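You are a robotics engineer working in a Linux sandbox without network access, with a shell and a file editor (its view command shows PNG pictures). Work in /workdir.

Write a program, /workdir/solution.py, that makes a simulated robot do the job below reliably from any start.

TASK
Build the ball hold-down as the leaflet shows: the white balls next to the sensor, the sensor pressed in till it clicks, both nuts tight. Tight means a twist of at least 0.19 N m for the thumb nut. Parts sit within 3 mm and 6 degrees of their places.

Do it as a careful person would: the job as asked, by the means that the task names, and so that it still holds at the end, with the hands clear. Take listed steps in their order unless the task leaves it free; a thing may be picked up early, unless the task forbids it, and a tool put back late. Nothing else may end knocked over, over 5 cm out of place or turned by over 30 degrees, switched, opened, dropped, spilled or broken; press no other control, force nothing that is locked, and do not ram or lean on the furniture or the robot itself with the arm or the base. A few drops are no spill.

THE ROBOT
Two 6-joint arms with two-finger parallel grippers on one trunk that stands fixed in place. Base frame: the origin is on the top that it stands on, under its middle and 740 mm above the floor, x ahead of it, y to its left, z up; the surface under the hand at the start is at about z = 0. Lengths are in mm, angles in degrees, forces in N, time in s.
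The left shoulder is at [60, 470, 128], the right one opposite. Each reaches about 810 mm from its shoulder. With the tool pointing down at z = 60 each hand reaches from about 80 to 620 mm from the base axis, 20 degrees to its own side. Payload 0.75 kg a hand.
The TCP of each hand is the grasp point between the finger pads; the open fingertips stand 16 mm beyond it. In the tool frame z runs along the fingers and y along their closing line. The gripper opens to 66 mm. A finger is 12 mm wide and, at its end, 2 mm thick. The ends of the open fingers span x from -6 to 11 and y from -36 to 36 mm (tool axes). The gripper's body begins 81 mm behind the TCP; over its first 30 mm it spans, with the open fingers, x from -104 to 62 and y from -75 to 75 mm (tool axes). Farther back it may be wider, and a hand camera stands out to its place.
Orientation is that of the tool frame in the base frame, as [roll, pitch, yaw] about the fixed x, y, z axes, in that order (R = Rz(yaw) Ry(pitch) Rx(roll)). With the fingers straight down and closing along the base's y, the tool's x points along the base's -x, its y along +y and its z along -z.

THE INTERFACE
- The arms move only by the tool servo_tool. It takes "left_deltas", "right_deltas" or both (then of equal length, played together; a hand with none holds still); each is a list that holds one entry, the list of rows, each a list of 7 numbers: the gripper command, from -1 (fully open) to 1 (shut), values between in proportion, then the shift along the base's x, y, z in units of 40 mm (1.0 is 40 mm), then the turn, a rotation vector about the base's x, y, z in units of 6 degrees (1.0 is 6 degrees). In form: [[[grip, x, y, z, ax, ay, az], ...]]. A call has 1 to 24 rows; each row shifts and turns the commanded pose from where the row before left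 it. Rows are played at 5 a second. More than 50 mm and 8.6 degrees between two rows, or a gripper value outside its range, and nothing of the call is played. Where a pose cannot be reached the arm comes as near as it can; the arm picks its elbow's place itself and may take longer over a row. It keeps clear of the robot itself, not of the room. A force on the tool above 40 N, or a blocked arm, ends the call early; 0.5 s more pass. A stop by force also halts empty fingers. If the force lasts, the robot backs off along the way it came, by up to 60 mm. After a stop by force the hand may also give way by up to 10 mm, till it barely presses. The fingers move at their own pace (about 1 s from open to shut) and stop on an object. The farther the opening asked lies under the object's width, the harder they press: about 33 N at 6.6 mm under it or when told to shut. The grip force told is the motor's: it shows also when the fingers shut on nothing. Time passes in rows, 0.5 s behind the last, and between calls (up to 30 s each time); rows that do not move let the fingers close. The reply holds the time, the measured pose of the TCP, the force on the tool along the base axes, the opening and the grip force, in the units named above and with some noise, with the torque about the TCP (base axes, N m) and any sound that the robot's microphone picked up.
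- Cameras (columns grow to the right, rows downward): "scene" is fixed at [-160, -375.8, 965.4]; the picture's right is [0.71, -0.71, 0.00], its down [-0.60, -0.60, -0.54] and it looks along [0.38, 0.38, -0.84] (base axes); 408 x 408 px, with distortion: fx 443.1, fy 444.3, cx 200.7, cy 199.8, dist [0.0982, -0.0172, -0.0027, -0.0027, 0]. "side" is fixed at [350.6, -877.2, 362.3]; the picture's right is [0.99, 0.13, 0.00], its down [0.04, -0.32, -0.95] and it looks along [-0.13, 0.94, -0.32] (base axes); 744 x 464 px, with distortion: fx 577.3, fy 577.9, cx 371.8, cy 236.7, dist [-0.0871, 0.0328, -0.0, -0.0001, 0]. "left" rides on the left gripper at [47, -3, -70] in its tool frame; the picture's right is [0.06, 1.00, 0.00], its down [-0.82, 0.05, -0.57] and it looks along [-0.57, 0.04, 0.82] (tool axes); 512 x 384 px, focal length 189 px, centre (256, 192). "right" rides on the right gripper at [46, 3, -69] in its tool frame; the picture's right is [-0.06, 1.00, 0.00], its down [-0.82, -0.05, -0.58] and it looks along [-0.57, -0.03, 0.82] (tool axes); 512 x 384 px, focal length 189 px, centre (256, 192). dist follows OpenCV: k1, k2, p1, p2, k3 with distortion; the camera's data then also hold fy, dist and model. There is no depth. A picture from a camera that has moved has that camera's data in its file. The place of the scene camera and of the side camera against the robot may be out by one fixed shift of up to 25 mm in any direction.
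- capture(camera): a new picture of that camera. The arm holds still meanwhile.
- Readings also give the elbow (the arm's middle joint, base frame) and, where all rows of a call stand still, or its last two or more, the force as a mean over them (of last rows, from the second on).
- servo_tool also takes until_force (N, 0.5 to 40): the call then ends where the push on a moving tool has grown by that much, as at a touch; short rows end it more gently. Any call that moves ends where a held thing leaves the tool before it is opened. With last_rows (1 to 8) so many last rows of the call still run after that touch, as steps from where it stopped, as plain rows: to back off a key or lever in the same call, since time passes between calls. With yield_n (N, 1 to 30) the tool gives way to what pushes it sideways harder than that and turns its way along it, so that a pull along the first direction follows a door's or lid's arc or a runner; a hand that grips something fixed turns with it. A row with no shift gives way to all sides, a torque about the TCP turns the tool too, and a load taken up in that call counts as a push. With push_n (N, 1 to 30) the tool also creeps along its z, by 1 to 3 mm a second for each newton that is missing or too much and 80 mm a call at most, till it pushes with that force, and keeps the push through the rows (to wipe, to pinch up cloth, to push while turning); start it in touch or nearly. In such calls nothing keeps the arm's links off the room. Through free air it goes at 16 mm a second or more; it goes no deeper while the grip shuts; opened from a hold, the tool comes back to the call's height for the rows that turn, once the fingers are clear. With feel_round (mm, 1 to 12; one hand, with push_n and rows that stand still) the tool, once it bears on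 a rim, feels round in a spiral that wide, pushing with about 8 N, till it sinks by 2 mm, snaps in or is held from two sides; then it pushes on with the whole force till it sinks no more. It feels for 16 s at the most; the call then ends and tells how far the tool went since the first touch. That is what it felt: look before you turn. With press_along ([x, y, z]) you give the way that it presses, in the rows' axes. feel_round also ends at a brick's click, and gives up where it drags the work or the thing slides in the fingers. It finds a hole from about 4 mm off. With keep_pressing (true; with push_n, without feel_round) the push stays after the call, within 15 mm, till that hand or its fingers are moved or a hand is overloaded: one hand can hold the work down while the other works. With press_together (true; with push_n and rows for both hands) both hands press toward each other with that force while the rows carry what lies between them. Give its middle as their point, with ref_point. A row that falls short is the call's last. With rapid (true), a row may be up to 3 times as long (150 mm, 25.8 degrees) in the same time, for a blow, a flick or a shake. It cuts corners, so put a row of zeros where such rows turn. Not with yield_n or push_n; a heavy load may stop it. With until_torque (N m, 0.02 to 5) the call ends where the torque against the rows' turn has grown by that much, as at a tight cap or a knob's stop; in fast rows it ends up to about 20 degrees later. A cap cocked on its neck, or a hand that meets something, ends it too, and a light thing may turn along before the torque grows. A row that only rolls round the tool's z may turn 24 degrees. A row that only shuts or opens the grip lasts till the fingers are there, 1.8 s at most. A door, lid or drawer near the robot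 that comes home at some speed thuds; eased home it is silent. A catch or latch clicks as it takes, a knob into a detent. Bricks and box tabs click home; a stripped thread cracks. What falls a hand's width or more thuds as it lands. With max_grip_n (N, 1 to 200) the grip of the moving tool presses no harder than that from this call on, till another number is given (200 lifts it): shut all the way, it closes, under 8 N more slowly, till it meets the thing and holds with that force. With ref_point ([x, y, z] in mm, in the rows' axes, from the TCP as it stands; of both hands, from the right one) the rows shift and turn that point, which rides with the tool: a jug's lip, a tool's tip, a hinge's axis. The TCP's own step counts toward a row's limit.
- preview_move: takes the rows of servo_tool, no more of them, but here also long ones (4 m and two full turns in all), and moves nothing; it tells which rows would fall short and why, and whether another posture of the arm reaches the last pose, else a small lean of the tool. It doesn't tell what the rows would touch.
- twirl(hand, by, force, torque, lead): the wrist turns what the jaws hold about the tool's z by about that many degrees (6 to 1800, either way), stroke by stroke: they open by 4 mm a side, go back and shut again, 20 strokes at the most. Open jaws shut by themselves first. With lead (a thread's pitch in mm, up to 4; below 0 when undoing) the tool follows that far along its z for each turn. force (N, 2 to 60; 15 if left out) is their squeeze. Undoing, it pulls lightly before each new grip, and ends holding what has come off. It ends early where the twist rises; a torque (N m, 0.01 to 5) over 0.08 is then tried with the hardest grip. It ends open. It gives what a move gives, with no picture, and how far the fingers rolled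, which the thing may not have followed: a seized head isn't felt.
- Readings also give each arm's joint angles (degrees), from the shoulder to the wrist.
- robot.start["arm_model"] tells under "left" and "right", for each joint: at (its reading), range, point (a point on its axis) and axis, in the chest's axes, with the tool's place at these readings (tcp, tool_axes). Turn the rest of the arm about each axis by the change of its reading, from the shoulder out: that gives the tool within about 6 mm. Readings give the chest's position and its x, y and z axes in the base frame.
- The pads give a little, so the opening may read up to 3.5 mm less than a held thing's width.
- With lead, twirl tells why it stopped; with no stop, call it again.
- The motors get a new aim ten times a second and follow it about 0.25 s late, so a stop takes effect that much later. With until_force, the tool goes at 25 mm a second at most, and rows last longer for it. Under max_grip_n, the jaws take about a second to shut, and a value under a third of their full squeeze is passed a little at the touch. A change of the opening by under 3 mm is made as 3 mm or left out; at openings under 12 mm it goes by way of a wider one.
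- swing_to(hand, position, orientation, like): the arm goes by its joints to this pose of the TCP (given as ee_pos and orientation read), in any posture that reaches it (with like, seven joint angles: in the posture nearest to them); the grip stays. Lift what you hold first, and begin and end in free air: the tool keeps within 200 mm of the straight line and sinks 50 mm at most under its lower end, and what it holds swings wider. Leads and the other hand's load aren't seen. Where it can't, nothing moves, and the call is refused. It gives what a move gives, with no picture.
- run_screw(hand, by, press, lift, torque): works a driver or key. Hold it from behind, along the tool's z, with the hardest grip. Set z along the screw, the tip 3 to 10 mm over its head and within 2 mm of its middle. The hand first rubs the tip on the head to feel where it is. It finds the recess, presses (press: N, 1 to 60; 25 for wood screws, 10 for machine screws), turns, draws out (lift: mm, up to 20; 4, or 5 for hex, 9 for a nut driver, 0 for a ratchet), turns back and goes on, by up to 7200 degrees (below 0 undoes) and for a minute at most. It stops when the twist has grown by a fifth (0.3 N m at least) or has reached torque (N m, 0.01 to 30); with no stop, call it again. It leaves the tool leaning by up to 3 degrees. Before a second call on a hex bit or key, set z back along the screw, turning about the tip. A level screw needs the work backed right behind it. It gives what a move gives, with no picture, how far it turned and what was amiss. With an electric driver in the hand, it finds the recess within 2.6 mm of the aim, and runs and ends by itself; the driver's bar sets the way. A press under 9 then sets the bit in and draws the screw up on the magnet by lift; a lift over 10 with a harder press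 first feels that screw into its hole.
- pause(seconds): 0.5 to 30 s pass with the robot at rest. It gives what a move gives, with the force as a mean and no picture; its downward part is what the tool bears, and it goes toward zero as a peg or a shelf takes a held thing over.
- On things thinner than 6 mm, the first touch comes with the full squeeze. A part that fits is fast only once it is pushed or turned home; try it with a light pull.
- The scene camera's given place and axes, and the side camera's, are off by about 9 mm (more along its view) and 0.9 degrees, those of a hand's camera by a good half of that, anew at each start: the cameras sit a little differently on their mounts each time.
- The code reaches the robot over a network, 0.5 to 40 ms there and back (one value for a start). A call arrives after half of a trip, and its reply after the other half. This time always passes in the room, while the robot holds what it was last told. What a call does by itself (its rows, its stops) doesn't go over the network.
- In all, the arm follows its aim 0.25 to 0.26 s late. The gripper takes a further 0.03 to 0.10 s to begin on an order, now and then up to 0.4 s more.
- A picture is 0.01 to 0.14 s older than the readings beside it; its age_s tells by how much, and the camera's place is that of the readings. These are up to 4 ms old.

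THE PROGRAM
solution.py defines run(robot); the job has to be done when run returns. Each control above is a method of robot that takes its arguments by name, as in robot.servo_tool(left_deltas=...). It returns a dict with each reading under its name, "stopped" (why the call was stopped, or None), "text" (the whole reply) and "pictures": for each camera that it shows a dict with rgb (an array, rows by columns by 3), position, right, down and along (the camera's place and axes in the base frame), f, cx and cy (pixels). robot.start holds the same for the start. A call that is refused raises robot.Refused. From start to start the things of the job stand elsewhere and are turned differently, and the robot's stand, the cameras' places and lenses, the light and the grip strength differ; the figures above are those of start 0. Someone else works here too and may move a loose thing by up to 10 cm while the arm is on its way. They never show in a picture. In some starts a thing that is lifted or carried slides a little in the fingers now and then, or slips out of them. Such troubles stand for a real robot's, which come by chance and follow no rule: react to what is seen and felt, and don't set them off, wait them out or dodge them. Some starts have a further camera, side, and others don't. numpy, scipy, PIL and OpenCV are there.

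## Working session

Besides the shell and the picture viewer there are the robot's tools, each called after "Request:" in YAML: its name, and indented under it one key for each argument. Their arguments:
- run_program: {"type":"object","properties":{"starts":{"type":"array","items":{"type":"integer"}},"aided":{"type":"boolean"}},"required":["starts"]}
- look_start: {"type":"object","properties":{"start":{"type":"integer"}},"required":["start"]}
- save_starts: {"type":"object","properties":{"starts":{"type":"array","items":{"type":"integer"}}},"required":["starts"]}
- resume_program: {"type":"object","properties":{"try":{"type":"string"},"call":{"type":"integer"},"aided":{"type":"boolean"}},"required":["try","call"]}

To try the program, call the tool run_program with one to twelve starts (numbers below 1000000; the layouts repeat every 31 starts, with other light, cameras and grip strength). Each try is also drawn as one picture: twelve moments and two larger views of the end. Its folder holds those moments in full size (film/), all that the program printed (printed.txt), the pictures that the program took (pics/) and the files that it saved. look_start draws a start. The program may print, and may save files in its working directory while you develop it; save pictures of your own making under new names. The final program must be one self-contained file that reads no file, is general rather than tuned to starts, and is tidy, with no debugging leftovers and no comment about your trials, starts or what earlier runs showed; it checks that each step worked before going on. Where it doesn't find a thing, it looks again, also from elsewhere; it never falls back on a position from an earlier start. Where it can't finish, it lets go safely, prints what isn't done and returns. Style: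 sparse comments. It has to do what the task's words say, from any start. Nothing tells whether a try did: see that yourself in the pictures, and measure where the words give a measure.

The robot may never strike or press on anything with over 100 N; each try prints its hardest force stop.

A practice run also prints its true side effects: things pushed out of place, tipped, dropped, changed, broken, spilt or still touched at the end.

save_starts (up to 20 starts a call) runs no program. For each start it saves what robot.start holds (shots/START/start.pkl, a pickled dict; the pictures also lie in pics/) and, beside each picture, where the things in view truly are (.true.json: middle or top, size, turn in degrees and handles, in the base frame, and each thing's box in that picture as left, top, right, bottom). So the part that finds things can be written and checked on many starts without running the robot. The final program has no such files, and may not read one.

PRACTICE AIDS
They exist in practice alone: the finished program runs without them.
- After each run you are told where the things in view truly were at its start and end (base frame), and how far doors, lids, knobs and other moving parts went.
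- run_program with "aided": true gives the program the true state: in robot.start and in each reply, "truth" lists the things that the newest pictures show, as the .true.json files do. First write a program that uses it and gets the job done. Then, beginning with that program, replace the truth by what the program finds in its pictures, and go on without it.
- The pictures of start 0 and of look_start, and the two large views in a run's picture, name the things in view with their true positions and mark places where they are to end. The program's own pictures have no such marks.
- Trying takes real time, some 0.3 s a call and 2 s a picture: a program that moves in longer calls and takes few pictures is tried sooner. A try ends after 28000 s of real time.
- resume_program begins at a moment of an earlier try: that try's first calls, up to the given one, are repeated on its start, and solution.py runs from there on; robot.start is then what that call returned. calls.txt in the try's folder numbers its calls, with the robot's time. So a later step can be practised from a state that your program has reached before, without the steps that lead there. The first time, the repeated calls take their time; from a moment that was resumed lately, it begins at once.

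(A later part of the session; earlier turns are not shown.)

```bash
cd /workdir; cat src/m1_arm.py
```

```text
"""Builds the ball hold-down: cups, steel balls, white balls, sensor, cover, nuts.

Lengths are in mm and angles in radians. Both arms are first calibrated on the
carrier; after that, every pose is a true pose in the base frame.
"""
from dataclasses import dataclass, replace
from functools import lru_cache, partial
from itertools import product

import cv2
import numpy as np
from scipy.ndimage import map_coordinates
from scipy.optimize import least_squares
from scipy.spatial.transform import Rotation

DEG = np.pi / 180
UP = np.array([0., 0., 1.])


class Trouble(Exception):
    """A step did not work out."""


class DeadEnd(Trouble):
    """Nothing could even be tried."""


# ---------------------------------------------------------------- geometry

def turn(axis, angle):
    angle = np.asarray(angle, float)
    i, j = (axis + 1) % 3, (axis + 2) % 3
    R = np.zeros(angle.shape + (3, 3))
    R[..., axis, axis] = 1
    R[..., i, i] = R[..., j, j] = np.cos(angle)
    R[..., j, i] = np.sin(angle)
    R[..., i, j] = -R[..., j, i]
    return R


def exp_rot(w):
    return cv2.Rodrigues(np.asarray(w, float))[0]


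def log_rot(R):
    return Rotation.from_matrix(R).as_rotvec()


def flip(R):
    return np.swapaxes(R, -1, -2)


def wrap(angle):
    return (angle + np.pi) % (2 * np.pi) - np.pi


def norm(v):
    return np.linalg.norm(v, axis=-1)


def at(xy, z):
    return np.array([xy[0], xy[1], z], float)


def ring(radius, z=0., count=24):
    a = np.arange(count) * 2 * np.pi / count
    return np.c_[radius * np.cos(a), radius * np.sin(a), np.full(count, float(z))]


def lattice(*axes):
    return np.stack(np.meshgrid(*axes, indexing="ij"), -1).reshape(-1, len(axes)).astype(float)


def attitude(yaw, tilt=0., side=0.):
    """Fingers down, the camera looking along yaw; tilt swings the fingers that way."""
    return turn(2, yaw) @ turn(0, side) @ turn(1, -np.asarray(tilt)) @ np.diag([-1., 1., -1.])


# ---------------------------------------------------------------- arms

FINGERTIP = 16.
OPEN = 66.
FRICTION = np.array([[.27, .19, .52, .13, .1, .33], [0, .48, 0, 0, 0, 0]]) * DEG
SAG = np.array([[0, .2, .7, 0, -.35, 0], [0, .9, 0, 0, 0, 0]]) * DEG
TOOL_IN_WRIST = np.array([[0., 0., 1.], [0., 1., 0.], [-1., 0., 0.]])


class Arm:
    """One arm. q holds the true joint angles (readings plus offsets), command those that the motors
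    were given, and meant those that the command stands for, once sag and slack are taken off."""
    lost = clicked = False

    def __init__(self, robot, name):
        self.robot, self.name = robot, name
        model = robot.start["arm_model"][name]
        points = np.array(model["point"], float)
        self.side = np.sign(points[1, 1])
        self.shoulder = points[1] + robot.start["chest position"]
        self.upper = norm(points[3] - points[1])
        self.fore = norm(points[5] - points[3])
        self.hand = norm(np.array(model["tcp"]) - points[5])
        self.crank = np.arccos((points[3, 2] - points[1, 2]) / self.upper) - model["at"][1] * DEG
        self.limits = np.delete(model["range"], 2, 0) * DEG + [4 * DEG, -4 * DEG]
        self.limits[2] = self.crank + 13 * DEG, 150 * DEG
        self.offset = np.zeros(6)
        self.slack = np.zeros(6)
        self.opening = OPEN
        self.note(robot.start)
        self.meant = self.q
        square = Rotation.from_euler("xyz", np.round(robot.start[name + "_orientation"], -1), degrees=True)
        self.command = self.ik(self.fk(self.q - self.by_load(SAG, self.q))[0], square.as_matrix())

        picture = robot.start["pictures"][name]
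        p, R = self.pose()
        self.drawn_mount = np.array([47.3, -2.83 * self.side, -70.]), R.T @ camera_axes(picture)
        self.camera_bias = picture["position"] - p - R @ self.drawn_mount[0]
        self.mount = self.drawn_mount

    def fk(self, q):
        q = np.moveaxis(np.asarray(q, float), -1, 0)
        waist = turn(2, q[0])
        upper = waist @ turn(1, q[1] + self.crank)
        fore = waist @ turn(1, q[1] + q[2] - np.pi / 2)
        hand = fore @ turn(0, q[3]) @ turn(1, q[4]) @ turn(0, q[5])
        p = self.shoulder + self.upper * upper[..., 2] + self.fore * fore[..., 0] + self.hand * hand[..., 0]
        return p, hand @ TOOL_IN_WRIST

    def ik(self, p, R):
        w = p - self.hand * R[..., 2] - self.shoulder
        waist = np.arctan2(w[..., 1], w[..., 0])
        cosine = (norm(w) ** 2 - self.upper ** 2 - self.fore ** 2) / (2 * self.upper * self.fore)
        bend = np.arccos(np.clip(cosine, -1, 1))
        lean = np.arctan2(norm(w[..., :2]), w[..., 2]) - np.arctan2(
            self.fore * np.sin(bend), self.upper + self.fore * np.cos(bend))
        M = flip(turn(2, waist) @ turn(1, lean + bend - np.pi / 2)) @ R @ TOOL_IN_WRIST.T
        return np.stack([waist, lean - self.crank, bend + self.crank, np.arctan2(M[..., 1, 0], -M[..., 2, 0]),
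                         np.arccos(np.clip(M[..., 0, 0], -1, 1)), np.arctan2(M[..., 0, 1], M[..., 0, 2])], -1)

    def allowed(self, q):
        reading = q - self.offset
        inside = ((reading > self.limits[:, 0]) & (reading < self.limits[:, 1])).all(-1)
        return inside & (q[..., 2] > self.crank + 8 * DEG) & (abs(q[..., 3]) < 80 * DEG) & (q[..., 4] > 15 * DEG)

    def pose(self):
        return self.fk(self.q)

    def bearing(self, p):
        return np.arctan2(p[1] - self.shoulder[1], p[0] - self.shoulder[0])

    def note(self, reply):
        self.reply = reply
        R = Rotation.from_euler("xyz", reply[self.name + "_orientation"], degrees=True).as_matrix()
        self.q = self.ik(np.array(reply[self.name + "_ee_pos"], float), R) + self.offset
        self.width = reply[self.name + "_gripper_width"]
        self.force = np.array(reply[self.name + "_wrist_force"], float)  #dev
        self.clicked |= any(word in str(reply.get("heard")) for word in ("snap", "click"))
        self.twist = -np.array(reply[self.name + "_ft_torque"], float) @ R[:, 2]

    def recalibrate(self, x):
        self.q, self.meant = self.q - self.offset + x[:6], self.meant - self.offset + x[:6]
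        self.offset = x[:6].copy()
        self.mount = self.drawn_mount[0] + x[6:9], self.drawn_mount[1] @ exp_rot(x[9:12])

    def by_load(self, table, q):
        load = np.sin(q[..., 1] + self.crank) + .6 * np.sin(q[..., 1] + q[..., 2])
        return table[0] + table[1] * load[..., None]

    def send(self, aims, **options):
        """Plays the steps between the given commanded joint angles. Tells whether they all ran."""
        aims = np.array(aims) - self.by_load(SAG, np.array(aims))
        aims += self.command - aims[0]
        p, R = self.fk(aims)
        steps = np.c_[np.diff(p, axis=0) / 40, log_rot(R[1:] @ flip(R[:-1])) / (6 * DEG)]
        rows = np.c_[np.full(len(steps), 1 - 2 * self.opening / OPEN), steps].tolist()
        for i in range(0, len(rows), 24):
            self.note(self.robot.servo_tool(**{self.name + "_deltas": [rows[i:i + 24]]}, **options))
            if self.reply["stopped"] or "out of reach" in self.reply["text"]:
                self.rebase()
                return False
        self.command = aims[-1]
        return True

    def rebase(self):
        """After a stop the motors hold the pose that they have; the next free move tells their command."""
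        self.meant, self.slack, self.lost = self.q, np.zeros(6), True
        self.command = self.q - self.offset - self.by_load(SAG, self.q)

    def follow(self, path, touching=False, **options):
        """Runs through joint angles, leading each joint by the play that its friction gives it.

        In free air, the next move makes up for most of what this one falls short by.
        """
        resting = (abs(np.array(path) - self.meant) <= .03 * DEG).all(0)
        aims, last, slack = [self.meant + self.slack], self.meant, np.where(resting, 0, self.slack)
        for q, band in zip(path, self.by_load(FRICTION, np.array(path))):
            moving = abs(q - last) > .03 * DEG
            slack = np.where(moving, np.sign(q - last) * band, slack)
            last = np.where(moving, q, last)
            aims.append(last + slack)
        if not self.send(aims + aims[-1:], **options):
            return False
        self.slack = slack
        self.meant = last if touching else self.q - np.clip(.4 * (self.q - last), -.3 * DEG, .3 * DEG)
        if self.lost and not touching and len(path) > 5:
            self.command, self.lost = self.q - self.offset - self.by_load(SAG, self.q) + slack, False
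        return True

    def paced(self, path, pace=36.):
        """Spaces a dense path into rows that start and end gently."""
        p, R = self.fk(path)
        cost = np.maximum(norm(np.diff(p, axis=0)) / pace, norm(log_rot(R[1:] @ flip(R[:-1]))) / (min(6.5, pace / 2) * DEG))
        length = np.r_[0, np.cumsum(cost + 1e-9)]
        count = int(np.ceil(length[-1] + (1 if length[-1] > .5 else 0)))
        speed = np.minimum(1, np.minimum(np.arange(count) + 1, count - np.arange(count)) / 2)
        marks = np.cumsum(speed) / speed.sum() * length[-1]
        return np.array([np.interp(marks, length, path[:, j]) for j in range(6)]).T

    def straight(self, start, p, R=None):
        p0, R0 = self.fk(start)
        w = np.zeros(3) if R is None else log_rot(R @ R0.T)
        t = np.linspace(0, 1, 16)[:, None]
        path = self.ik(p0 + t * (p - p0), Rotation.from_rotvec(t * w).as_matrix() @ R0)
        path[:, 5] = np.unwrap(path[:, 5])
        return path

    def line(self, p, R=None, pace=25., **options):
        return self.follow(self.paced(self.straight(self.meant, p, R), pace), **options)

    def point(self, local):
        p, R = self.pose()
        return p + R @ local

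    def reach(self, p, R, tolerance=2., pace=25.):
        """Goes straight to a pose and corrects what the joints fall short by. Tells whether it got near."""
        free = self.line(p, R, pace)
        for attempt in range(6):
            here = self.pose()[0]
            if not free or norm(here - p) < tolerance + .4 * attempt:
                break
            free = self.follow([self.ik(p, R)]) and (norm(here - p) < 5 or norm(self.pose()[0] - here) > 1)
        return free and norm(self.pose()[0] - p) < tolerance + 3

    def swung(self, q, local, target):
        """The joint angles with which the wrist alone brings a point of the tool over the target."""
        p, R = self.fk(q + np.vstack([np.zeros(6), np.eye(6)[3:5] * 1e-3]))
        spots = (p + R @ local)[:, :2]
        return q + np.r_[0, 0, 0, np.linalg.solve((spots[1:] - spots[0]).T * 1e3, target[:2] - spots[0]), 0]

    def aim(self, local, target, tolerance=.7):
        for _ in range(5):
            if norm((self.point(local) - target)[:2]) < tolerance:
                break
            self.follow([np.r_[self.meant[:3], self.swung(self.q, local, target)[3:5], self.meant[5]]])

    def grip(self, opening, **options):
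        self.opening = opening
        self.send([self.q] * 2, **options)

    def holds(self, kind):
        return abs(self.width - WIDTH[kind] + 1.5) < 4

    def roll(self, angle, pace=22., holding=False, **options):
        """Turns the last joint alone. Tells whether it got there."""
        count = int(np.ceil(abs(angle - self.meant[5]) / (pace * DEG) + 1e-6))
        aims = [np.r_[self.meant[:5], roll] for roll in np.linspace(self.meant[5], angle, count + 1)]
        if not self.send([self.meant + self.slack] + aims, **options):
            return False
        self.meant, self.slack = aims[-1] if holding else np.r_[self.q[:5], angle], np.zeros(6)
        return True

    def press(self, push):
        still = [[1 - 2 * self.opening / OPEN] + [0.] * 6] * 6
        self.note(self.robot.servo_tool(**{self.name + "_deltas": [still]}, push_n=push, press_along=[0, 0, -1]))
        self.rebase()

    def view_of(self, picture):
        R = camera_axes(picture) @ self.drawn_mount[1].T
        reading = self.ik(picture["position"] - self.camera_bias - R @ self.drawn_mount[0], R)
        return View(picture, self, reading)

    def capture(self):
        return self.view_of(self.robot.capture(camera=self.name)["pictures"][self.name])


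def camera_axes(picture):
    return Rotation.from_matrix(np.array([picture["right"], picture["down"], picture["along"]]).T).as_matrix()
```

```bash
cd /workdir; cat src/m5_setup.py src/m6_handle.py
```

```text
# ---------------------------------------------------------------- getting to know the place

SEARCH_SPOTS = lattice([80, 240, 400, 560], np.linspace(-475, 475, 6), [0])


class Bench:
    """The two arms and what they have seen."""

    def __init__(self, robot):
        self.arms = [Arm(robot, "left"), Arm(robot, "right")]
        self.room = Room()
        self.busy = None

    def home(self, arm):
        p = np.array([270., 450 * arm.side, 260.])
        return arm.ik(p, attitude(-arm.side * np.pi / 2))

    def travel(self, arm, goal, load=None):
        if self.busy not in (None, arm):
            self.travel(self.busy, self.home(self.busy))
        self.busy = arm
        cloud = gripper_cloud(arm.opening)
        cloud = cloud if load is None else np.vstack([cloud, load])
        for _ in range(3):
            if arm.follow(arm.paced(self.room.route(arm, goal, cloud))):
                return
            if load is not None:
                break
        raise Trouble("the %s arm was stopped on its way" % arm.name)

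    def lift(self, arm, height):
        p, R = arm.pose()
        for share in (1., .6, .3):
            if arm.allowed(arm.ik(p + share * height * UP, R)):
                return arm.line(p + share * height * UP, R)

    def look_from(self, arm, q):
        self.travel(arm, q)
        return arm.capture()

    def survey(self, arm, x):
        views = []
        for y in (450, 310, 170, 40):
            q = arm.ik(np.array([x, y * arm.side, 260.]), attitude(-arm.side * np.pi / 2))
            if arm.allowed(q):
                views.append(self.look_from(arm, q))
        return views

    def viewpoints(self, arm, target, distances):
        """Joint angles with which the hand's camera has the target in plain view."""
        yaw, tilt, side, distance = lattice(np.arange(-90, 91, 30), [-15, 5, 25], [-18, 0, 18], distances).T
        R = attitude(arm.bearing(target) + yaw * DEG, tilt * DEG, side * DEG)
        offset = arm.mount[0] + distance[:, None] * [-.12, 0, 1]
        q = arm.ik(target - np.einsum("nij,nj->ni", R, offset), R)
        q = q[arm.allowed(q)]
        return q[self.room.clearance(arm, q, gripper_cloud(OPEN)) > 45] if len(q) else q

    def varied_views(self, arm, target, count):
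        q, chosen = self.viewpoints(arm, target, [200, 290]), []
        while len(chosen) < min(count, len(q)):
            spread = norm((q[:, None] - np.array(chosen or [q.mean(0)])) * [1, 2, 1.5, 1.5, 1.5, .6])
            chosen.append(q[spread.min(1).argmax()])
        return [self.look_from(arm, q) for q in sorted(chosen, key=lambda q: q[5] * arm.side)]

    def overlook(self, target, distance, roll=0.):
        """A picture of the target from as straight above as may be; failing that, from where the hand is."""
        choices = []
        for arm in self.arms:
            for q in self.viewpoints(arm, target, [distance]):
                tilt = np.arccos(-arm.fk(q)[1][2, 2])
                choices.append((tilt + .15 * abs(q[5] - roll) + .25 * (arm is not self.busy), arm, q))
        if not choices:
            return self.busy.capture()
        _, arm, q = min(choices, key=lambda choice: choice[0])
        arm.opening = OPEN
        return self.look_from(arm, q)

    def find_carrier_again(self):
        """Gives a picture of the carrier from above."""
        for distance, roll in ((200., 0.), (280., 1.), (280., -1.)):
            view = self.overlook(self.room.carrier.origin, distance, roll)
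            if self.room.follow_carrier(view, reach=160.):
                return view
        raise Trouble("the carrier is not in sight")

    def get_bearings(self, x):
        """Looks over the table and calibrates both arms on the carrier. Gives the pictures, if they agree."""
        left, right = self.arms
        self.travel(left, self.home(left))
        views = self.survey(right, x) + self.survey(left, x)
        score, carrier = max(map(spot_plate, views), key=lambda found: found[0])
        if score < .1:
            return None
        self.room.carrier = carrier
        foot = max(self.room.leaflet.origin[0], carrier.world(rectangle(106, 53))[:, 0].max() + 20)
        self.room.leaflet = Frame(np.array([foot, 0., 0.]))
        for arm in self.arms:
            views += self.varied_views(arm, carrier.origin, 7)
        frames = [spot_plate(view)[1] for view in views]
        sightings = [frame and plate_sighting(view, frame.facing(carrier.yaw)) for view, frame in zip(views, frames)]
        sightings = [sighting for sighting in sightings if sighting]
        if min(sum(sighting[0].arm is arm for sighting in sightings) for arm in self.arms) < 3:
            return None
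        corrections, self.room.carrier, misfit = calibrate(self.arms, sightings, carrier)
        log("cal", len(misfit), np.percentile(misfit, [50, 85, 100]))  #dev
        if np.percentile(misfit, 85) > 3:
            return None
        for arm, correction in zip(self.arms, corrections):
            arm.recalibrate(correction)
        return views

    def set_up(self):
        views = self.get_bearings(270.) or self.get_bearings(230.) or self.get_bearings(290.)
        if not views:
            raise Trouble("the carrier is not seen well enough")
        for view in views:
            view.place()
        self.room.carrier = toward_bracket(self.room.carrier, views)
        self.room.leaflet = spot_leaflet(views, self.room.carrier) or self.room.leaflet
        for view in views:
            self.room.follow_tray(view)
        for view in views:
            self.room.update(view)

# ---------------------------------------------------------------- picking up and putting down

YAWS = np.arange(-180, 180, 10) * DEG
BOTH_WAYS = np.array([0, np.pi])
SIDES = np.array([0, -10, 10, -20, 20]) * DEG
HOVER = 50.
TIPS_BELOW = {"cup": 5.5, "steel": 6., "white": 6., "nut": 3., "sensor": 5., "cover": 8.}


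@dataclass
class Goal:
    """Where a part's origin is to go, and the yaws that it may have there."""
    p: np.ndarray
    ignore: tuple
    yaws: np.ndarray = None
    tilts: tuple = (0, 10, 20, 30, -12, -22, -32)
    lying: bool = False
    place: np.ndarray = None
    hover: float = HOVER


@dataclass
class Plan:
    cost: float
    arm: Arm = None
    thing: Thing = None
    goal: Goal = None
    seat: np.ndarray = None
    pick: np.ndarray = None
    places: np.ndarray = None


def seat_for(kind, tilt):
    """Where in the tool's frame a part's origin is gripped."""
    lean = np.sin(tilt)
    return np.array([2.5 + 4 * lean, 0, FINGERTIP - (TIPS_BELOW[kind] - (5.5 - 4 * abs(lean)) * abs(lean)) / np.cos(tilt)])


def fan(yaws, tilts, sides=0.):
    return attitude(*lattice(*map(np.atleast_1d, (yaws, tilts, sides))).T)


def styles(thing, goal):
    """Ways to carry a part to a goal: its seat in the hand, the attitudes for picking, those for placing."""
    kind = thing.kind
    if kind in BALLS:
        tilts = np.array([0, 15, 30, 42, -15]) * DEG
        yield seat_for(kind, 0.), fan(YAWS[::2], tilts), fan(YAWS[::2], tilts)
    elif thing.upright:
        for tilt in np.array(goal.tilts) * DEG:
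            picks = thing.yaw + BOTH_WAYS if kind == "cover" else YAWS
            yield seat_for(kind, tilt), fan(picks, tilt), fan(YAWS if goal.yaws is None else goal.yaws, tilt)
    elif goal.lying:
        for way, tilt in lattice(BOTH_WAYS, np.array([0, 20, -20]) * DEG):
            yield seat_for(kind, tilt), fan(thing.yaw + way, tilt, SIDES), fan(goal.yaws + way, tilt)
    else:
        for way, tilt in [(0, t * DEG) for t in (40, 45, 50, 55)] + [(np.pi, -t * DEG) for t in (45, 40, 35)]:
            yield seat_for(kind, 0.), fan(thing.yaw + way, tilt, SIDES), fan(YAWS, tilt - np.sign(tilt) * np.pi / 2)


class Hands(Bench):
    """Carries parts about. held is the part in the busy arm's hand, with its pose in the tool's frame."""
    held = plan = None

    def stance(self, arm, p, attitudes, seat, opening, ignore, hover=HOVER):
        """The cost and the attitude of the best way to have the seat at p."""
        heights = np.array([0, 12, hover])[:, None, None] * UP
        q = arm.ik(p - attitudes @ seat + heights, np.broadcast_to(attitudes, (3,) + attitudes.shape))
        possible = arm.allowed(q).all(0)
        if not possible.any():
            return np.inf, None
        q, attitudes = q[:, possible], attitudes[possible]
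        clear = self.room.clearance(arm, q, gripper_cloud(opening), ignore).min(0)
        tilt = np.arccos(np.clip(-attitudes[:, 2, 2], -1, 1)) / DEG
        stretch = np.maximum(50 - (q[1, :, 2] - arm.crank) / DEG, 0)
        cost = .15 * tilt + 30 / np.maximum(clear, .1) + .4 * stretch + 2 * abs(q[0, :, 3]) + .6 * abs(q[0, :, 5]) ** 2
        cost[clear < 1] = np.inf
        return cost.min(), attitudes[cost.argmin()] if np.isfinite(cost.min()) else None

    def pick_stance(self, arm, thing, attitudes, seat):
        ignore = (thing, "table", "tray") if thing.kind in BALLS and thing.p[2] > 18 else (thing, "table")
        return self.stance(arm, thing.p, attitudes, seat, WIDTH[thing.kind] + 13, ignore)

    def place_stance(self, arm, kind, goal, attitudes, seat):
        return self.stance(arm, goal.p, attitudes, seat, WIDTH[kind] + 7, goal.ignore, goal.hover)

    def best_plan(self, things, goals, arms=None):
        best, known = Plan(np.inf), {}
        for arm, thing in product(arms or self.arms, things):
            for i, goal in enumerate(goals):
                for j, (seat, picks, places) in enumerate(styles(thing, goal)):
                    key = arm, i, j, thing.upright, thing.kind == "cover" and thing
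                    if key not in known:
                        known[key] = self.place_stance(arm, thing.kind, goal, places, seat)[0]
                    cost = known[key] + 2 * (arm is not self.busy) + 3 * (thing.trust < 2)
                    if cost < best.cost:
                        key = arm, thing, j
                        if key not in known:
                            known[key] = self.pick_stance(arm, thing, picks, seat)
                        if cost + known[key][0] < best.cost:
                            best = Plan(cost + known[key][0], arm, thing, goal, seat, known[key][1], places)
        return best

    def check_hold(self):
        if not self.busy.holds(self.held.kind):
            raise Trouble("the %s is not in the hand" % NAMES[self.held.kind])

    def inspect_hold(self, view):
        """Measures how the part sits between the fingers."""
        p, R = view.tool
        held = Thing(self.held.kind, p + R @ self.held.p, R @ self.held.R)
        thing, fit = fit_thing(view, held, lambda x: (held.p + R @ x[:3], exp_rot(R @ x[3:]) @ held.R),
                               [2.5, 1, 1.5, .004, .08, .01], (10, 6, 3, 2, 1.5))
        mark("hand", x=fit.x, support=fit.support, held=vars(self.held))  #dev
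        if fit.support > .5:
            self.held = Thing(held.kind, (thing.p - p) @ R, R.T @ thing.R)
        if thing.R[2, 2] < np.cos(18 * DEG):
            raise Trouble("the %s has turned between the fingers" % NAMES[held.kind])
        if held.kind == "nut" and self.held.p[2] > FINGERTIP + 1:
            raise Trouble("the nut hangs by its edge")

    def righted(self, R):
        """The attitude near R in which the held part stands straight."""
        return exp_rot(R[:, 1] * (np.cross((R @ self.held.R)[:, 2], UP) @ R[:, 1])) @ R

    def sight(self, arm, q, thing):
        """A close picture of a loose part, and the part as that shows it."""
        expected = thing.p
        view = self.look_from(arm, q)
        self.room.update(view)
        close, fit = fit_standing(view, thing, (8, 5, 3, 2, 1.5), 4.)
        mark("close", kind=thing.kind, upright=thing.upright, p=close.p, was=thing.p, support=fit.support)  #dev
        if fit.support > .5 and looks_like(view, close) and norm((close.p - expected)[:2]) < 20:
            return view, close
        if norm(thing.p - expected) < 5:
            self.room.forget(thing)
        raise Trouble("the %s is not where it was seen" % NAMES[thing.kind])

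    def pinpoint(self, arm, q, thing):
        """Measures a part from q. A ball, on the table or the tray, takes two pictures to tell which."""
        rolled = [q + np.eye(6)[5] * angle for angle in (-1.1, 1.1) if thing.kind in BALLS]
        rolled = [r for r in rolled if arm.allowed(r) and self.room.clearance(arm, r, gripper_cloud(OPEN)) > 12]
        sights = [self.sight(arm, pose, thing) for pose in sorted(rolled, key=lambda r: abs(r[5] - arm.q[5]))[:1] + [q]]

        def doubt(z):
            spots = [view.ground(view.project(close.p), z) for view, close in sights]
            return norm(spots[0] - spots[-1]) + .2 * abs(z - sights[-1][1].p[2])

        low = HEIGHT[thing.kind] if thing.upright else LYING_HEIGHT
        view, close = sights[-1]
        mark("level", kind=thing.kind, doubts=[doubt(low), doubt(ON_TRAY)], count=len(sights))  #dev
        level = min(low, ON_TRAY if thing.kind in BALLS else low + TRAY_TOP, key=doubt)
        thing.p, thing.R = view.ground(view.project(close.p), level), close.R

    def pick(self, plan):
        """Looks at the part from above, then takes it. Gives False if what it sees calls for a new plan."""
        arm, thing, R, name = plan.arm, plan.thing, plan.pick, NAMES[plan.thing.kind]
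        arm.opening, planned = OPEN, replace(thing)
        self.pinpoint(arm, arm.ik(thing.p - R @ plan.seat + HOVER * UP, R), thing)
        turned = wrap(thing.yaw - planned.yaw)
        turned = wrap(2 * turned) / 2 if thing.kind == "cover" else turned * (not thing.upright)
        R = turn(2, turned) @ R
        if abs(turned) > 25 * DEG or thing.upright != planned.upright or self.pick_stance(arm, thing, R[None], plan.seat)[1] is None:
            return False
        p = thing.p - R @ plan.seat
        arm.opening = WIDTH[thing.kind] + 13
        arm.reach(p + (thing.posts()[0][2] - thing.p[2] + 12) * UP, R, 3.)
        if not arm.reach(p, R, 1.8):
            raise Trouble("the fingers did not get down to the %s" % name)
        there, axes = arm.pose()
        arm.grip(0.)
        if not arm.holds(thing.kind):
            arm.grip(WIDTH[thing.kind] + 13)
            raise Trouble("the fingers missed the %s" % name)
        self.room.forget(thing)
        self.held, self.plan = Thing(thing.kind, (thing.p - there) @ axes * [1, 0, 1], axes.T @ thing.R), plan
        arm.line(p + HOVER * UP, R)
        self.check_hold()
        return True

    def carry(self, plan):
        """Brings the held part over its goal, and gives the tool's attitude for it."""
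        arm, held = plan.arm, self.held
        cost, R = self.place_stance(arm, held.kind, plan.goal, plan.places, held.p)
        if not np.isfinite(cost):
            raise Trouble("there is no room to put the %s down" % NAMES[held.kind])
        self.travel(arm, arm.ik(plan.goal.p - R @ held.p + plan.goal.hover * UP, R), held.world(BULK[held.kind]))
        self.check_hold()
        return R

    def let_go(self, spare=7., lift=HOVER):
        self.busy.grip(max(self.busy.width, WIDTH[self.held.kind]) + spare)
        self.held = None
        self.lift(self.busy, lift)

    def set_down(self, plan):
        arm, R = plan.arm, self.carry(plan)
        if not plan.goal.lying and self.held.kind not in BALLS:
            R = self.righted(R)
        p = plan.goal.p - R @ self.held.p
        arm.reach(p + 9 * UP, R, 3.)
        arm.line(p - 4 * UP, R, 5., touching=True)
        thing = Thing(self.held.kind, plan.goal.p, R @ self.held.R, trust=2)
        thing.R = turn(2, thing.yaw) @ (LYING if plan.goal.lying else np.eye(3))
        self.let_go(14.)
        self.room.things.append(thing)

    def empty_hand(self):
        """Raises the busy hand, and stands what it still holds on a free spot of the table."""
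        arm, plan = self.busy, self.plan
        self.lift(arm, max(0., 100 - arm.pose()[0][2]))
        if self.held:
            arm.grip(0.)
        if self.held and arm.holds(self.held.kind):
            kind = self.held.kind
            for spot in self.free_spots(kind, arm.pose()[0]):
                goal = Goal(at(spot, LYING_HEIGHT) if plan.goal.lying else spot, ("table",), lying=plan.goal.lying)
                if np.isfinite(self.place_stance(arm, kind, goal, plan.places, self.held.p)[0]):
                    return self.set_down(replace(plan, goal=goal))
            raise Trouble("there is no free spot for the %s" % NAMES[kind])
        self.held = None
        arm.grip(OPEN)

    def free_spots(self, kind, near, ignore=None):
        """Places with room for a part, the roomiest and nearest first."""
        X = lattice(np.arange(110, 471, 30), np.arange(-420, 421, 30), [HEIGHT[kind]])
        room = self.room.distance(X[:, None] * [1, 1, 0] + 8 * UP, (ignore, "table"))
        wanted = 120 if kind == "cover" else 42
        cost = norm(X - near) / 60 + 300 / np.maximum(room - wanted + 12, 1)
        return X[room > wanted][np.argsort(cost[room > wanted])]

    def staging(self, thing, goals):
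        """A plan that puts a part down where, or turned so that, it can be taken to one of the goals."""
        best = Plan(np.inf)
        spots = self.free_spots(thing.kind, (thing.p + 2 * goals[0].p) / 3 if thing.upright else thing.p, thing)
        for count, spot in enumerate(spots[:60]):
            for yaw in YAWS[18::3] if thing.kind == "cover" else [0.]:
                first = self.best_plan([thing], [Goal(spot, ("table",), yaw + BOTH_WAYS if thing.kind == "cover" else None)])
                if first.cost < best.cost:
                    first.cost += self.best_plan([Thing(thing.kind, spot, turn(2, yaw), trust=2)], goals).cost
                    best = min(best, first, key=lambda plan: plan.cost)
            if best.arm and count >= 5:
                break
        if not best.arm and not thing.upright:
            for spot in spots[:8]:
                yaws = self.arms[int(spot[1] < 0)].bearing(spot) + np.array([-115, 115]) * DEG
                plan = self.best_plan([thing], [Goal(at(spot, LYING_HEIGHT), ("table",), yaws, lying=True)])
                best = min(best, plan, key=lambda plan: plan.cost)
        return best

    def fetch(self, kind, goals):
        """Ends with a part of this kind in a hand that can take it to one of the goals. Gives that plan."""
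        for _ in range(6):
            things = [thing for thing in self.room.things if thing.kind == kind]
            if not things:
                raise DeadEnd("no %s is in sight" % NAMES[kind])
            plan = self.best_plan([thing for thing in things if thing.upright], goals)
            if plan.arm:
                if self.pick(plan):
                    return plan
                continue
            plan = min((self.staging(thing, goals) for thing in things), key=lambda plan: plan.cost)
            if not plan.arm:
                for thing in things:
                    self.room.update(self.overlook(thing.p, 180.))
                break
            log("relay", kind, plan.arm.name, plan.thing.p, plan.goal.p, plan.goal.lying)  #dev
            if self.pick(plan):
                self.set_down(plan)
        raise DeadEnd("the %s cannot be brought to its place" % NAMES[kind])
```

```bash
cd /workdir; cat src/m4_plan.py src/m3_parts.py
```

```text
# ---------------------------------------------------------------- keeping clear

LEAFLET_HALF_WIDTH, LEAFLET_SLOPE = 225., .3
TABLE = grid((-40, 580), (-560, 560), TRAY_TOP, CHART_STEP)


def gripper_cloud(opening):
    points = []
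    for depth in (0, 6, 13, 22, 32, 44, 58, 76):
        for y in np.linspace(opening / 2, opening / 2 + 2.5 + .5 * depth, 2 if depth < 30 else 4):
            for x in np.linspace(-4 - .17 * depth, 9 + .2 * depth, 2 if depth < 13 else 3):
                points += [[x, y, FINGERTIP - depth], [x, -y, FINGERTIP - depth]]
    camera = lattice([40, 62], [-22, 0, 22], [-80, -62])
    body = lattice(np.linspace(-104, 62, 7), np.linspace(-75, 75, 7), [-81])
    back = lattice(np.linspace(-120, 62, 6), [-70, -25, 25, 70], [-120, -155])
    back = back[(abs(back[:, 1]) > 50) | (back[:, 0] < -100) | (back[:, 0] > 50)]
    return np.vstack([points, camera, body, back, ring(45, -215, 8)])


def post_distance(X, xy, radius, top):
    return np.hypot(np.maximum(norm(X[..., :2] - xy[:2]) - radius, 0), np.maximum(X[..., 2] - top, 0))


def block_distance(X, frame, half_length, half_width, top):
    flat = np.maximum(abs(frame.local(X)[..., :2]) - [half_length, half_width], 0)
    return np.hypot(norm(flat), np.maximum(X[..., 2] - top, 0))


def trunk_distance(X):
    lean = np.clip(X[..., 2] - 130, 0, None) * .3
    pole = np.hypot(X[..., 0] + lean, X[..., 1]) - 24
    posts = (0, 53, 46), (0, 42, 112), (470, 80, 150), (-470, 80, 150)
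    return np.min([pole] + [post_distance(X, np.array([60 * (y != 0), y]), r, top) for y, r, top in posts], axis=0)


def leaflet_distance(X, leaflet):
    x, y, z = np.moveaxis(leaflet.local(X), -1, 0)
    gaps = np.stack([(LEAFLET_SLOPE * z - x) * .95, abs(y) - LEAFLET_HALF_WIDTH, z - 380], -1)
    return np.where((gaps > 0).any(-1), norm(np.maximum(gaps, 0)), gaps.max(-1))


class Room:
    """What stands on the table, as far as it is known."""

    def __init__(self):
        self.leaflet = Frame(np.array([400., 0., 0.]), 0.)
        self.carrier = None
        self.tray = None
        self.brown = np.zeros(TABLE.shape[:2], np.float32)
        self.things = []
        self.fitted = []

    def distance(self, X, ignore=()):
        """The least distance from each set of points (the last axis but one) to anything."""
        flat = X.reshape(-1, 3)
        d = np.minimum(trunk_distance(flat), leaflet_distance(flat, self.leaflet))
        low = flat[:, 2] < 110
        near = flat[low]
        if len(near):
            gaps = [d[low]] + [near[:, 2]] * ("table" not in ignore)
            posts = [post for thing in self.things if thing not in ignore for post in thing.posts()]
            if self.carrier and "plate" not in ignore:
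                gaps.append(block_distance(near, self.carrier, 106, 53, PLATE_TOP))
                gaps.append(block_distance(near, Frame(self.carrier.world(SOCKET), self.carrier.yaw), 19, 17, PLATE_TOP))
            if self.carrier and "studs" not in ignore:
                posts += [(stud, r, top) for stud in self.carrier.world(STUDS) for r, top in ((8, 39), (3, STUD_TOP))]
            if "fitted" not in ignore:
                posts += [post for thing in self.fitted for post in thing.placed(self.carrier).posts()]
            if self.tray and "tray" not in ignore:
                gaps.append(block_distance(near, self.tray, *TRAY, TRAY_TOP))
            lower, upper = near.min(0)[:2] - 60, near.max(0)[:2] + 60
            gaps += [post_distance(near, *post) for post in posts if ((post[0][:2] > lower) & (post[0][:2] < upper)).all()]
            d[low] = np.min(gaps, axis=0)
        return d.reshape(X.shape[:-1]).min(-1)

    def clearance(self, arm, q, cloud, ignore=()):
        """How near the arm comes to anything. What is ignored is so only for the fingertips."""
        p, R = arm.fk(q)
        X = p[..., None, :] + cloud @ flip(R)
        wrist = p - arm.hand * R[..., 2]
        elbow = arm.shoulder + arm.upper * (turn(2, q[..., 0]) @ turn(1, q[..., 1] + arm.crank))[..., 2]
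        forearm = wrist[..., None, :] + np.linspace(0, .6, 5)[:, None] * (elbow - wrist)[..., None, :]
        tips = cloud[:, 2] > -30
        return np.minimum(np.minimum(self.distance(X[..., tips, :], ignore), self.distance(X[..., ~tips, :]) - 3),
                          self.distance(forearm) - 40)

    def route(self, arm, goal, cloud, margin=22.):
        """A path through the joints' space that lifts or draws in as much as it needs to."""
        t = np.linspace(0, 1, 33)[:, None]
        ends = self.clearance(arm, np.array([arm.q, goal]), cloud)
        wanted = np.minimum(margin, np.minimum(ends[0] - 2 + 100 * t[:, 0], ends[1] - 2 + 100 * (1 - t[:, 0])))
        best = -np.inf, None
        for shoulder, elbow in ((0, 0), (-5, 0), (-10, 0), (-18, 5), (-25, 25), (-32, 15), (-40, 45), (-15, -10)):
            bump = np.clip(np.minimum(t, 1 - t) * 4, 0, 1)
            progress = np.clip((t - .12) / .76, 0, 1) if shoulder else t
            lift = np.array([0, shoulder, elbow, 0, -(shoulder + elbow) / 2, 0]) * DEG
            path = arm.meant + progress * (goal - arm.meant) + np.sin(bump * np.pi / 2) * lift
            span = np.sort([arm.q, goal], axis=0)
            path = np.clip(path, np.minimum(arm.limits[:, 0] + arm.offset, span[0]),
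                           np.maximum(arm.limits[:, 1] + arm.offset, span[1]))
            shortfall = (self.clearance(arm, path, cloud) - wanted).min()
            if shortfall > best[0]:
                best = shortfall, path
            if shortfall >= 0:
                break
        if best[0] < 6 - margin:
            raise Trouble("no clear way for the %s arm" % arm.name)
        return best[1]

    def open_table(self, view):
        """A test for the places where this view can show loose parts."""
        def usable(X):
            C, local = self.leaflet.local(view.C), self.leaflet.local(X)
            ahead, behind = LEAFLET_SLOPE * C[2] - C[0], local[..., 0] - LEAFLET_SLOPE * local[..., 2] + 8
            share = ahead / np.maximum(ahead + behind, 1)
            screened = (behind > 0) & (abs(C[1] + share * (local[..., 1] - C[1])) < LEAFLET_HALF_WIDTH)
            covered = np.zeros(X.shape[:-1], bool)
            for z in (0, PLATE_TOP):
                x, y, _ = np.moveaxis(self.carrier.local(view.C + (X - view.C) * (view.C[2] - z) / (view.C[2] - X[..., 2:])), -1, 0)
                covered |= ((abs(x) < 112) & (abs(y) < 59)) | ((abs(x - 128) < 23) & (abs(y) < 23))
            bases = np.min([norm(X[..., :2] - [60, y]) - 75 for y in (-470, 470)] + [norm(X[..., :2]) - 58], axis=0)
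            on_table = (X[..., 0] > -110) & (X[..., 0] < 680) & (abs(X[..., 1]) < 640)
            return on_table & ~screened & ~covered & (bases > 0)
        return usable

    def follow_carrier(self, view, held=None, reach=25.):
        """The carrier as this picture shows it, or None if it is not within reach of where it was."""
        seen = locate_carrier(view, self.carrier, self.fitted, held)
        if not seen:
            rough = spot_plate(view)[1]
            if rough and norm(rough.origin - self.carrier.origin) < reach:
                seen = locate_carrier(view, rough.facing(self.carrier.yaw), self.fitted, held)
        if seen:
            self.carrier = Frame(at(seen.p, PLATE_TOP), seen.yaw)
        return seen

    def forget(self, thing):
        self.things = [other for other in self.things if other is not thing]

    def follow_tray(self, view):
        (top, seen), (foot, _) = view.chart(view.warm, TABLE), view.chart(view.warm, TABLE * [1, 1, 0])
        seen &= self.open_table(view)(TABLE) & (view.slant(TABLE) < 1.3)
        change = .6 * seen * ((np.minimum(top, foot) > .2) - self.brown)
        self.brown += change
        if abs(change).sum() > 40:
            score, frame = best_match(self.brown, TABLE, tray_pattern, np.arange(0, 180, 3) * DEG)
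            self.tray = Frame(at(frame.origin, 0), frame.yaw) if score > .2 else None

    def update(self, view):
        """Brings the loose parts in line with a picture."""
        usable = self.open_table(view)
        self.follow_tray(view)
        found = detect(view, usable, self.things, self.tray)

        def plain(X):
            return view.sees(X) & (view.slant(X) < 1.1) & usable(X)

        def apart(a, b):
            return norm(view.ground(view.project(b.p), a.p[2]) - a.p) if a.kind == b.kind else np.inf

        for known in list(self.things):
            match = min(found, key=lambda thing: apart(known, thing), default=None)
            if match and apart(known, match) < 18:
                found.remove(match)
                known.trust = min(known.trust + 1, 3)
                if match.seen_from < 1.3 * known.seen_from or apart(known, match) > 8:
                    known.p, known.R, known.seen_from = match.p, match.R, match.seen_from
            elif plain(known.p + ring(20)).all():
                known.trust -= 1
                if known.trust <= 0:
                    self.things.remove(known)
        self.things += found

# ---------------------------------------------------------------- the parts

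BALL_RADIUS, ON_TRAY = 12.5, 23.
MIRRORED_RIM = .6
BALLS = ("steel", "white")
NAMES = {"cup": "cup", "steel": "steel ball", "white": "white ball", "sensor": "sensor", "cover": "cover", "nut": "nut"}
WIDTH = {"cup": 39.7, "steel": 25., "white": 25., "nut": 25.7, "sensor": 25.8, "cover": 14.}


def drum(radius, bottom, top):
    return np.vstack([ring(radius, bottom, 48), ring(radius, top, 48)])


# Outlines in each part's own frame: z up as it is built in, the origin where it is gripped.
OUTLINES = {"cup": [drum(19.85, -5, 5), ring(12.9, 5, 48)],
            "nut": [drum(12.45, -2.6, 6.6), ring(3.3, 6.6, 24)],
            "sensor": [np.vstack([drum(13, -9.5, 8.1), ring(11.3, 9.8, 48)]), ring(5.7, 9.8, 32)],
            "cover": [np.vstack([lattice([-30, 30], [-4.8, 4.8], [-10, 9.8]), lattice([-27.8, 27.8], [-4.8, 4.8], [12]),
                                 lattice([-27.8, 27.8], [-7, 7], [-10, 9.8])]),
                      np.vstack([rectangle(106, 42, -15), rectangle(106, 42, -10)])]}
NOSE = drum(9.5, -28, -10)
HEIGHT = {"cup": 17., "nut": 7., "sensor": 28., "cover": 15., "steel": BALL_RADIUS, "white": BALL_RADIUS}
BULK = {"cup": np.vstack([ring(20, 5, 12), ring(20, -5, 12), ring(15.5, -17, 12)]),
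        "nut": np.vstack([ring(13, 7, 8), ring(13, -3, 8), ring(8, -7, 8)]),
        "sensor": np.vstack([ring(13, 10, 8), ring(13, -10, 8), ring(9, -28, 6)]),
        "cover": np.vstack([rectangle(106, 42, -15), rectangle(80, 20, -15), rectangle(50, 1, -15)]),
        **dict.fromkeys(BALLS, lattice(*[[-9, 9]] * 3))}
LYING, LYING_HEIGHT = turn(1, -np.pi / 2), 13.


@dataclass(eq=False)
class Thing:
    """A part with its pose. A sensor that lies has its nose along its yaw."""
    kind: str
    p: np.ndarray
    R: np.ndarray
    score: float = 0.
    trust: int = 1
    seen_from: float = np.inf

    @property
    def upright(self):
        return self.R[2, 2] > .9

    @property
    def yaw(self):
        axis = self.R[:, 0] if self.upright else -self.R[:, 2]
        return np.arctan2(axis[1], axis[0])

    def world(self, local):
        return self.p + np.asarray(local, float) @ self.R.T

    def placed(self, frame):
        return Thing(self.kind, frame.world(self.p), turn(2, frame.yaw) @ self.R)

    def posts(self):
        if self.kind == "cover":
            return ([(p, 9, p[2] + 12) for p in self.world(lattice([-24, -12, 0, 12, 24], [0], [0]))] +
                    [(p, 23, p[2]) for p in self.world(lattice(np.linspace(-85, 85, 6), [-21, 21], [-11]))])
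        if self.kind == "sensor" and not self.upright:
            return [(self.p, 16, 26), (self.world([0, 0, -19]), 12, 22)]
        radius, above = {"cup": (20, 5), "nut": (13, 7), "sensor": (13, 10)}.get(self.kind, (12.5, 12.5))
        return [(self.p, radius, self.p[2] + above)]


def facing_ring(view, p, radius, count=24):
    across = np.linalg.svd((p - view.C)[None])[2][[1, 2, 0]]
    return p + ring(radius, 0, count) @ across


def outline_of(view, kind, p, R):
    if kind in BALLS:
        radius = BALL_RADIUS - MIRRORED_RIM * (kind == "steel")
        shrink = (radius / norm(p - view.C)) ** 2
        return [view.project(facing_ring(view, p - shrink * (p - view.C), radius * np.sqrt(1 - shrink), 48))]
    outlines = [view.project(p + outline @ R.T) for outline in OUTLINES[kind]]
    if kind == "sensor" and (view.C - p) @ R[:, 2] < .5 * norm(view.C - p):
        outlines[1][:] = np.nan
    return outlines


def features_of(view, kind):
    """For each of a part's outlines, an image that is higher inside it and the least fall at its edge."""
    if kind == "cup":
        return [(-view.red, .05), (view.red, .05)]
    if kind == "nut":
        return [(np.minimum(view.warm, .3), .04), (-view.light, .04)]
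    if kind == "sensor":
        return [(view.red, .1), (-view.light, .1)]
    if kind == "white":
        return [(view.light, .1)]
    if kind == "steel":
        return [(-cv2.morphologyEx(view.light, cv2.MORPH_OPEN, disc(3.5, 1)) - view.warm, .04)]
    return [(-np.maximum(view.light, .6), .06), (view.light, .03)]


def outside_of(corners, margin=1.5):
    """A test for the pixels that lie clear of the hull of these ones."""
    hull = cv2.convexHull(np.nan_to_num(corners).astype(np.float32))
    return lambda uv: np.array([cv2.pointPolygonTest(hull, tuple(p), True) < -margin for p in uv.tolist()], bool)


def fit_thing(view, thing, posed, prior, spans, outlines=2):
    """The thing as posed(x) fits it to the picture, and that fit."""
    nose_first = thing.kind == "sensor" and (view.C - thing.p) @ thing.R[:, 2] < 0
    fit = fit_outlines(view, lambda x: outline_of(view, thing.kind, *posed(x)), features_of(view, thing.kind)[:outlines],
                       prior, spans, outside_of(view.project(thing.world(NOSE))) if nose_first else None)
    p, R = posed(fit.x)
    return Thing(thing.kind, p, R, fit.support, seen_from=norm(p - view.C)), fit


def fit_standing(view, thing, spans=(6, 4, 2.5, 1.5), height=.01, outlines=2):
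    return fit_thing(view, thing, lambda x: (thing.p + x[:3], turn(2, x[3]) @ thing.R), [6, 6, height, .3], spans, outlines)


def peaks(chart, X, least, apart):
    top = (chart > least) & (chart == cv2.dilate(chart, np.ones((apart, apart), np.uint8)))
    return X[top][np.argsort(-chart[top])]


def disc(radius, step):
    r = np.arange(-int(radius / step), int(radius / step) + 1) * step
    return (np.hypot(r[:, None], r) <= radius).astype(np.uint8)


def looks_like(view, thing):
    """Checks the colours inside a fitted outline."""
    def round_it(image, *radii):
        return np.concatenate([view.read(image, facing_ring(view, thing.p, r)) for r in radii])

    light, warm = round_it(view.light, 4, 7, 9), round_it(view.warm, 4, 7, 9)
    if thing.kind == "cup":
        return np.percentile(view.read(view.warm, thing.world(ring(16.5, 5))), 75) < -.2
    if thing.kind == "white":
        outside = np.median(round_it(view.light, 16))
        return np.percentile(light, 15) > 1.25 * outside and abs(np.median(warm)) < .13
    if thing.kind == "steel":
        rim, outside = np.percentile(round_it(view.light, 9.5, 10.5), 35), np.median(round_it(view.light, 17))
        gleam = round_it(view.light, 0, 1.5, 3, 4.5, 6).max()
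        return .2 < rim < .85 * outside and gleam > 1.5 * rim and abs(np.median(warm)) < .13 and light.mean() < 1.3 and outside > .6
    if thing.kind == "nut":
        face, hole = thing.world(ring(8, 7)), view.read(view.light, thing.world(ring(1, 7))).min()
        return np.percentile(view.read(view.warm, face), 25) > .2 and hole < .9 * np.median(view.read(view.light, face))
    if thing.kind == "sensor" and thing.upright:
        face, dot = thing.world(ring(8.5, 9.8)), np.median(view.read(view.light, thing.world(ring(4, 9.8))))
        return np.percentile(view.read(view.warm, face), 25) > .3 and dot < .6 * np.median(view.read(view.light, face))
    if thing.kind == "sensor":
        back = thing.world(lattice([12], [-5, 0, 5], [-6, -3, 0, 3, 6]))
        light, warm = view.read(view.light, back), view.read(view.warm, back)
        yellow = (warm > .42) & (light > 1.)
        return yellow.mean() > .5 and np.median(light[yellow]) > 1.12
    pane = thing.world(rectangle(60, 34, -12))
    pane = view.read(view.light, pane[view.sees(pane)])
    bar = view.read(view.light, thing.world(lattice([-20, -10, 0, 10, 20], [-4, 0, 4], [-6, 0, 6])))
    return np.percentile(bar, 60) < .6 and len(pane) > 8 and np.percentile(pane, 30) > .7


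def sensor_guesses(view, p):
    """A yellow body at p: standing, or lying with the nose where the picture is not bare table."""
    rough = blur(abs(view.light - cv2.medianBlur(np.clip(view.light * 90, 0, 255).astype(np.uint8), 31) / np.float32(90)), 1)
    rough *= view.warm < .25
    nose = lattice([-5, 0, 5], [-6, -3, 0, 3, 6], [-24, -21, -18, -15])
    lying = [Thing("sensor", p, turn(2, yaw) @ LYING) for yaw in np.arange(0, 360, 10) * DEG]
    best = max(lying, key=lambda thing: view.read(rough, thing.world(nose)).mean())
    return [best, Thing("sensor", view.ground(view.project(p), HEIGHT["sensor"]), np.eye(3))]


def guesses(view, usable):
    """Rough poses of what might be parts."""
    step, reach = 2., min(1.25 * view.C[2], 420)
    X = grid(view.C[0] + [-reach, reach] * np.ones(2), view.C[1] + [-reach, reach] * np.ones(2), 13, step)
    (light, seen), (warm, _) = view.chart(view.light, X), view.chart(view.warm, X)
    seen &= (view.slant(X) < 1.25) & usable(X)

    def spread(chart, size):
        return blur((chart * seen).astype(np.float32), size / step) / (blur(seen.astype(np.float32), size / step) + .02)

    def at_height(p, z):
        return view.ground(view.project(p), z)

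    r = norm(lattice(*[np.arange(-28, 29, step)] * 2))
    rim = weights([((r > 14) & (r < 20), 1.), (r < 11, -.6), ((r > 22) & (r < 28), -.4)])
    blue = cv2.filter2D(np.clip(-view.chart(view.red, X)[0], 0, .8) * seen, -1, rim) * (spread(warm, 10) < -.15)
    found = [Thing("cup", at_height(p, 22) - 5 * UP, np.eye(3)) for p in peaks(blue, X, .1, 11)]
    found += [Thing("white", p, np.eye(3)) for p in
              peaks((spread(light * (abs(warm) < .15), 6) - spread(light, 20)) * seen, X, .2, 9)]
    gleam = (spread(light, 1.5) - spread(light, 6)) * (spread(np.minimum(light, 1), 7) < .95 * spread(np.minimum(light, 1.2), 25))
    found += [Thing("steel", p, np.eye(3)) for p in peaks(gleam * seen * (abs(spread(warm, 3)) < .15), X, .05, 5)]

    for p in peaks((spread(warm, 7) - .7 * spread(warm, 22)) * seen, X, .12, 7):
        found += [Thing("nut", at_height(p, 12) - 5 * UP, np.eye(3))]
        if view.read(view.warm, facing_ring(view, p, 5)).mean() > .45:
            found += sensor_guesses(view, p)

    dark = cv2.morphologyEx(((light < .55) & (abs(warm) < .2) & seen).astype(np.uint8), cv2.MORPH_CLOSE, disc(4, step))
    dark = cv2.morphologyEx(dark, cv2.MORPH_OPEN, disc(3, step))
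    count, labels = cv2.connectedComponents(dark)
    for points in (X[labels == i][:, :2] for i in range(1, count)):
        if 450 < len(points) * step ** 2 < 3200:
            middle, sides, angle = cv2.minAreaRect(points.astype(np.float32))
            if 50 < max(sides) < 100:
                found.append(Thing("cover", at_height(at(middle, 13), 15), turn(2, (angle + 90 * (sides[1] > sides[0])) * DEG)))
    return found


def settled(view, ball, tray):
    """The ball, moved along its line of sight onto the tray or the table."""
    uv = view.project(ball.p)
    raised = tray and (abs(tray.local(view.ground(uv, 18.))[:2]) < TRAY + 5).all()
    return replace(ball, p=view.ground(uv, ON_TRAY if raised else BALL_RADIUS))


def detect(view, usable, known, tray):
    """The loose parts in a picture."""
    things = []
    for guess in guesses(view, usable) + [t for t in known if view.sees(t.p) and view.slant(t.p) < 1.25 and usable(t.p)]:
        if guess.kind in BALLS:
            guess = settled(view, fit_standing(view, settled(view, guess, tray), (8, 5, 3))[0], tray)
        thing, fit = fit_standing(view, guess, height=2.5 if guess.kind == "cover" else .01)
        if fit.seen[0] > .55 * fit.total[0] and fit.support > .6 and looks_like(view, thing):
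            things.append(thing)
    kept = []
    for thing in sorted(things, key=lambda t: t.score + (t.kind == "sensor"), reverse=True):
        apart = [norm(view.ground(view.project(X), thing.p[2]) - thing.p) for k in kept
                 for X in ([k.p, k.world([0, 0, -19])] if k.kind == "sensor" else [k.p])]
        if min(apart, default=99) > 16:
            kept.append(thing)
    return kept


def locate_carrier(view, carrier, fitted, held):
    """The carrier as this picture shows it, as a Thing, or None if it is not near the given frame."""
    cups = [thing for thing in fitted if thing.kind == "cup"]
    empty = [i for i, hole in enumerate(HOLES) if all(norm((cup.p - hole)[:2]) > 5 for cup in cups)]
    marks = [] if any(thing.kind == "cover" for thing in fitted) else cups
    marks = marks + [thing for thing in fitted if thing.kind == "sensor"]
    parts = [PLATE[0], BRACKET] + [PLATE[1 + i] for i in empty] + [t.world(OUTLINES[t.kind][0]) for t in marks]
    features = [(view.light, .06)] + [(-view.light, .06)] * (1 + len(empty)) + [features_of(view, t.kind)[0] for t in marks]
    usable = None
    if held:
        p, R = view.tool
        solid = OUTLINES["cover"][0] if held.kind == "cover" else BULK[held.kind]
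        usable = outside_of(view.project(p + held.world(solid) @ R.T), 5)

    def placed(x):
        return Thing("carrier", carrier.origin + x[:3], turn(2, carrier.yaw) @ exp_rot(x[3:]))

    fit = fit_outlines(view, lambda x: [view.project(placed(x).world(part)) for part in parts], features,
                       [4, 4, 1.5, .006, .006, .03], (10, 6, 3, 2, 1.5), usable)
    mark("plate", x=fit.x, support=fit.support, matched=fit.matched, seen=fit.seen)  #dev
    return placed(fit.x) if fit.support > .5 and fit.matched.sum() > 60 else None


def sits_there(view, part):
    """Whether the picture shows a built-in part at this pose."""
    if part.kind in BALLS:
        inside = np.vstack([facing_ring(view, part.p + 4 * UP, radius) for radius in (1, 2.5, 4, 5.5)])
        middle, bright = np.percentile(view.read(view.light + .7 * view.red, inside), [50, 75])
        mark("sits", kind=part.kind, middle=middle, bright=bright)  #dev
        return view.sees(inside).all() and bright > .42 and (middle > 1.3) == (part.kind == "white")
    found, fit = fit_standing(view, part, (8, 5, 3, 2, 1.5), 2.5, 1 if part.kind == "cover" else 2)
    off = at(view.ground(view.project(found.p), part.p[2]), found.p[2]) - part.p
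    mark("sits", kind=part.kind, off=off, support=fit.support, exposure=fit.exposure)  #dev
    proud = 6 if part.kind in ("cover", "nut") else 3
    return fit.support > .5 and fit.exposure > .3 and norm(off[:2]) < 3.5 and -7 < off[2] < proud
```

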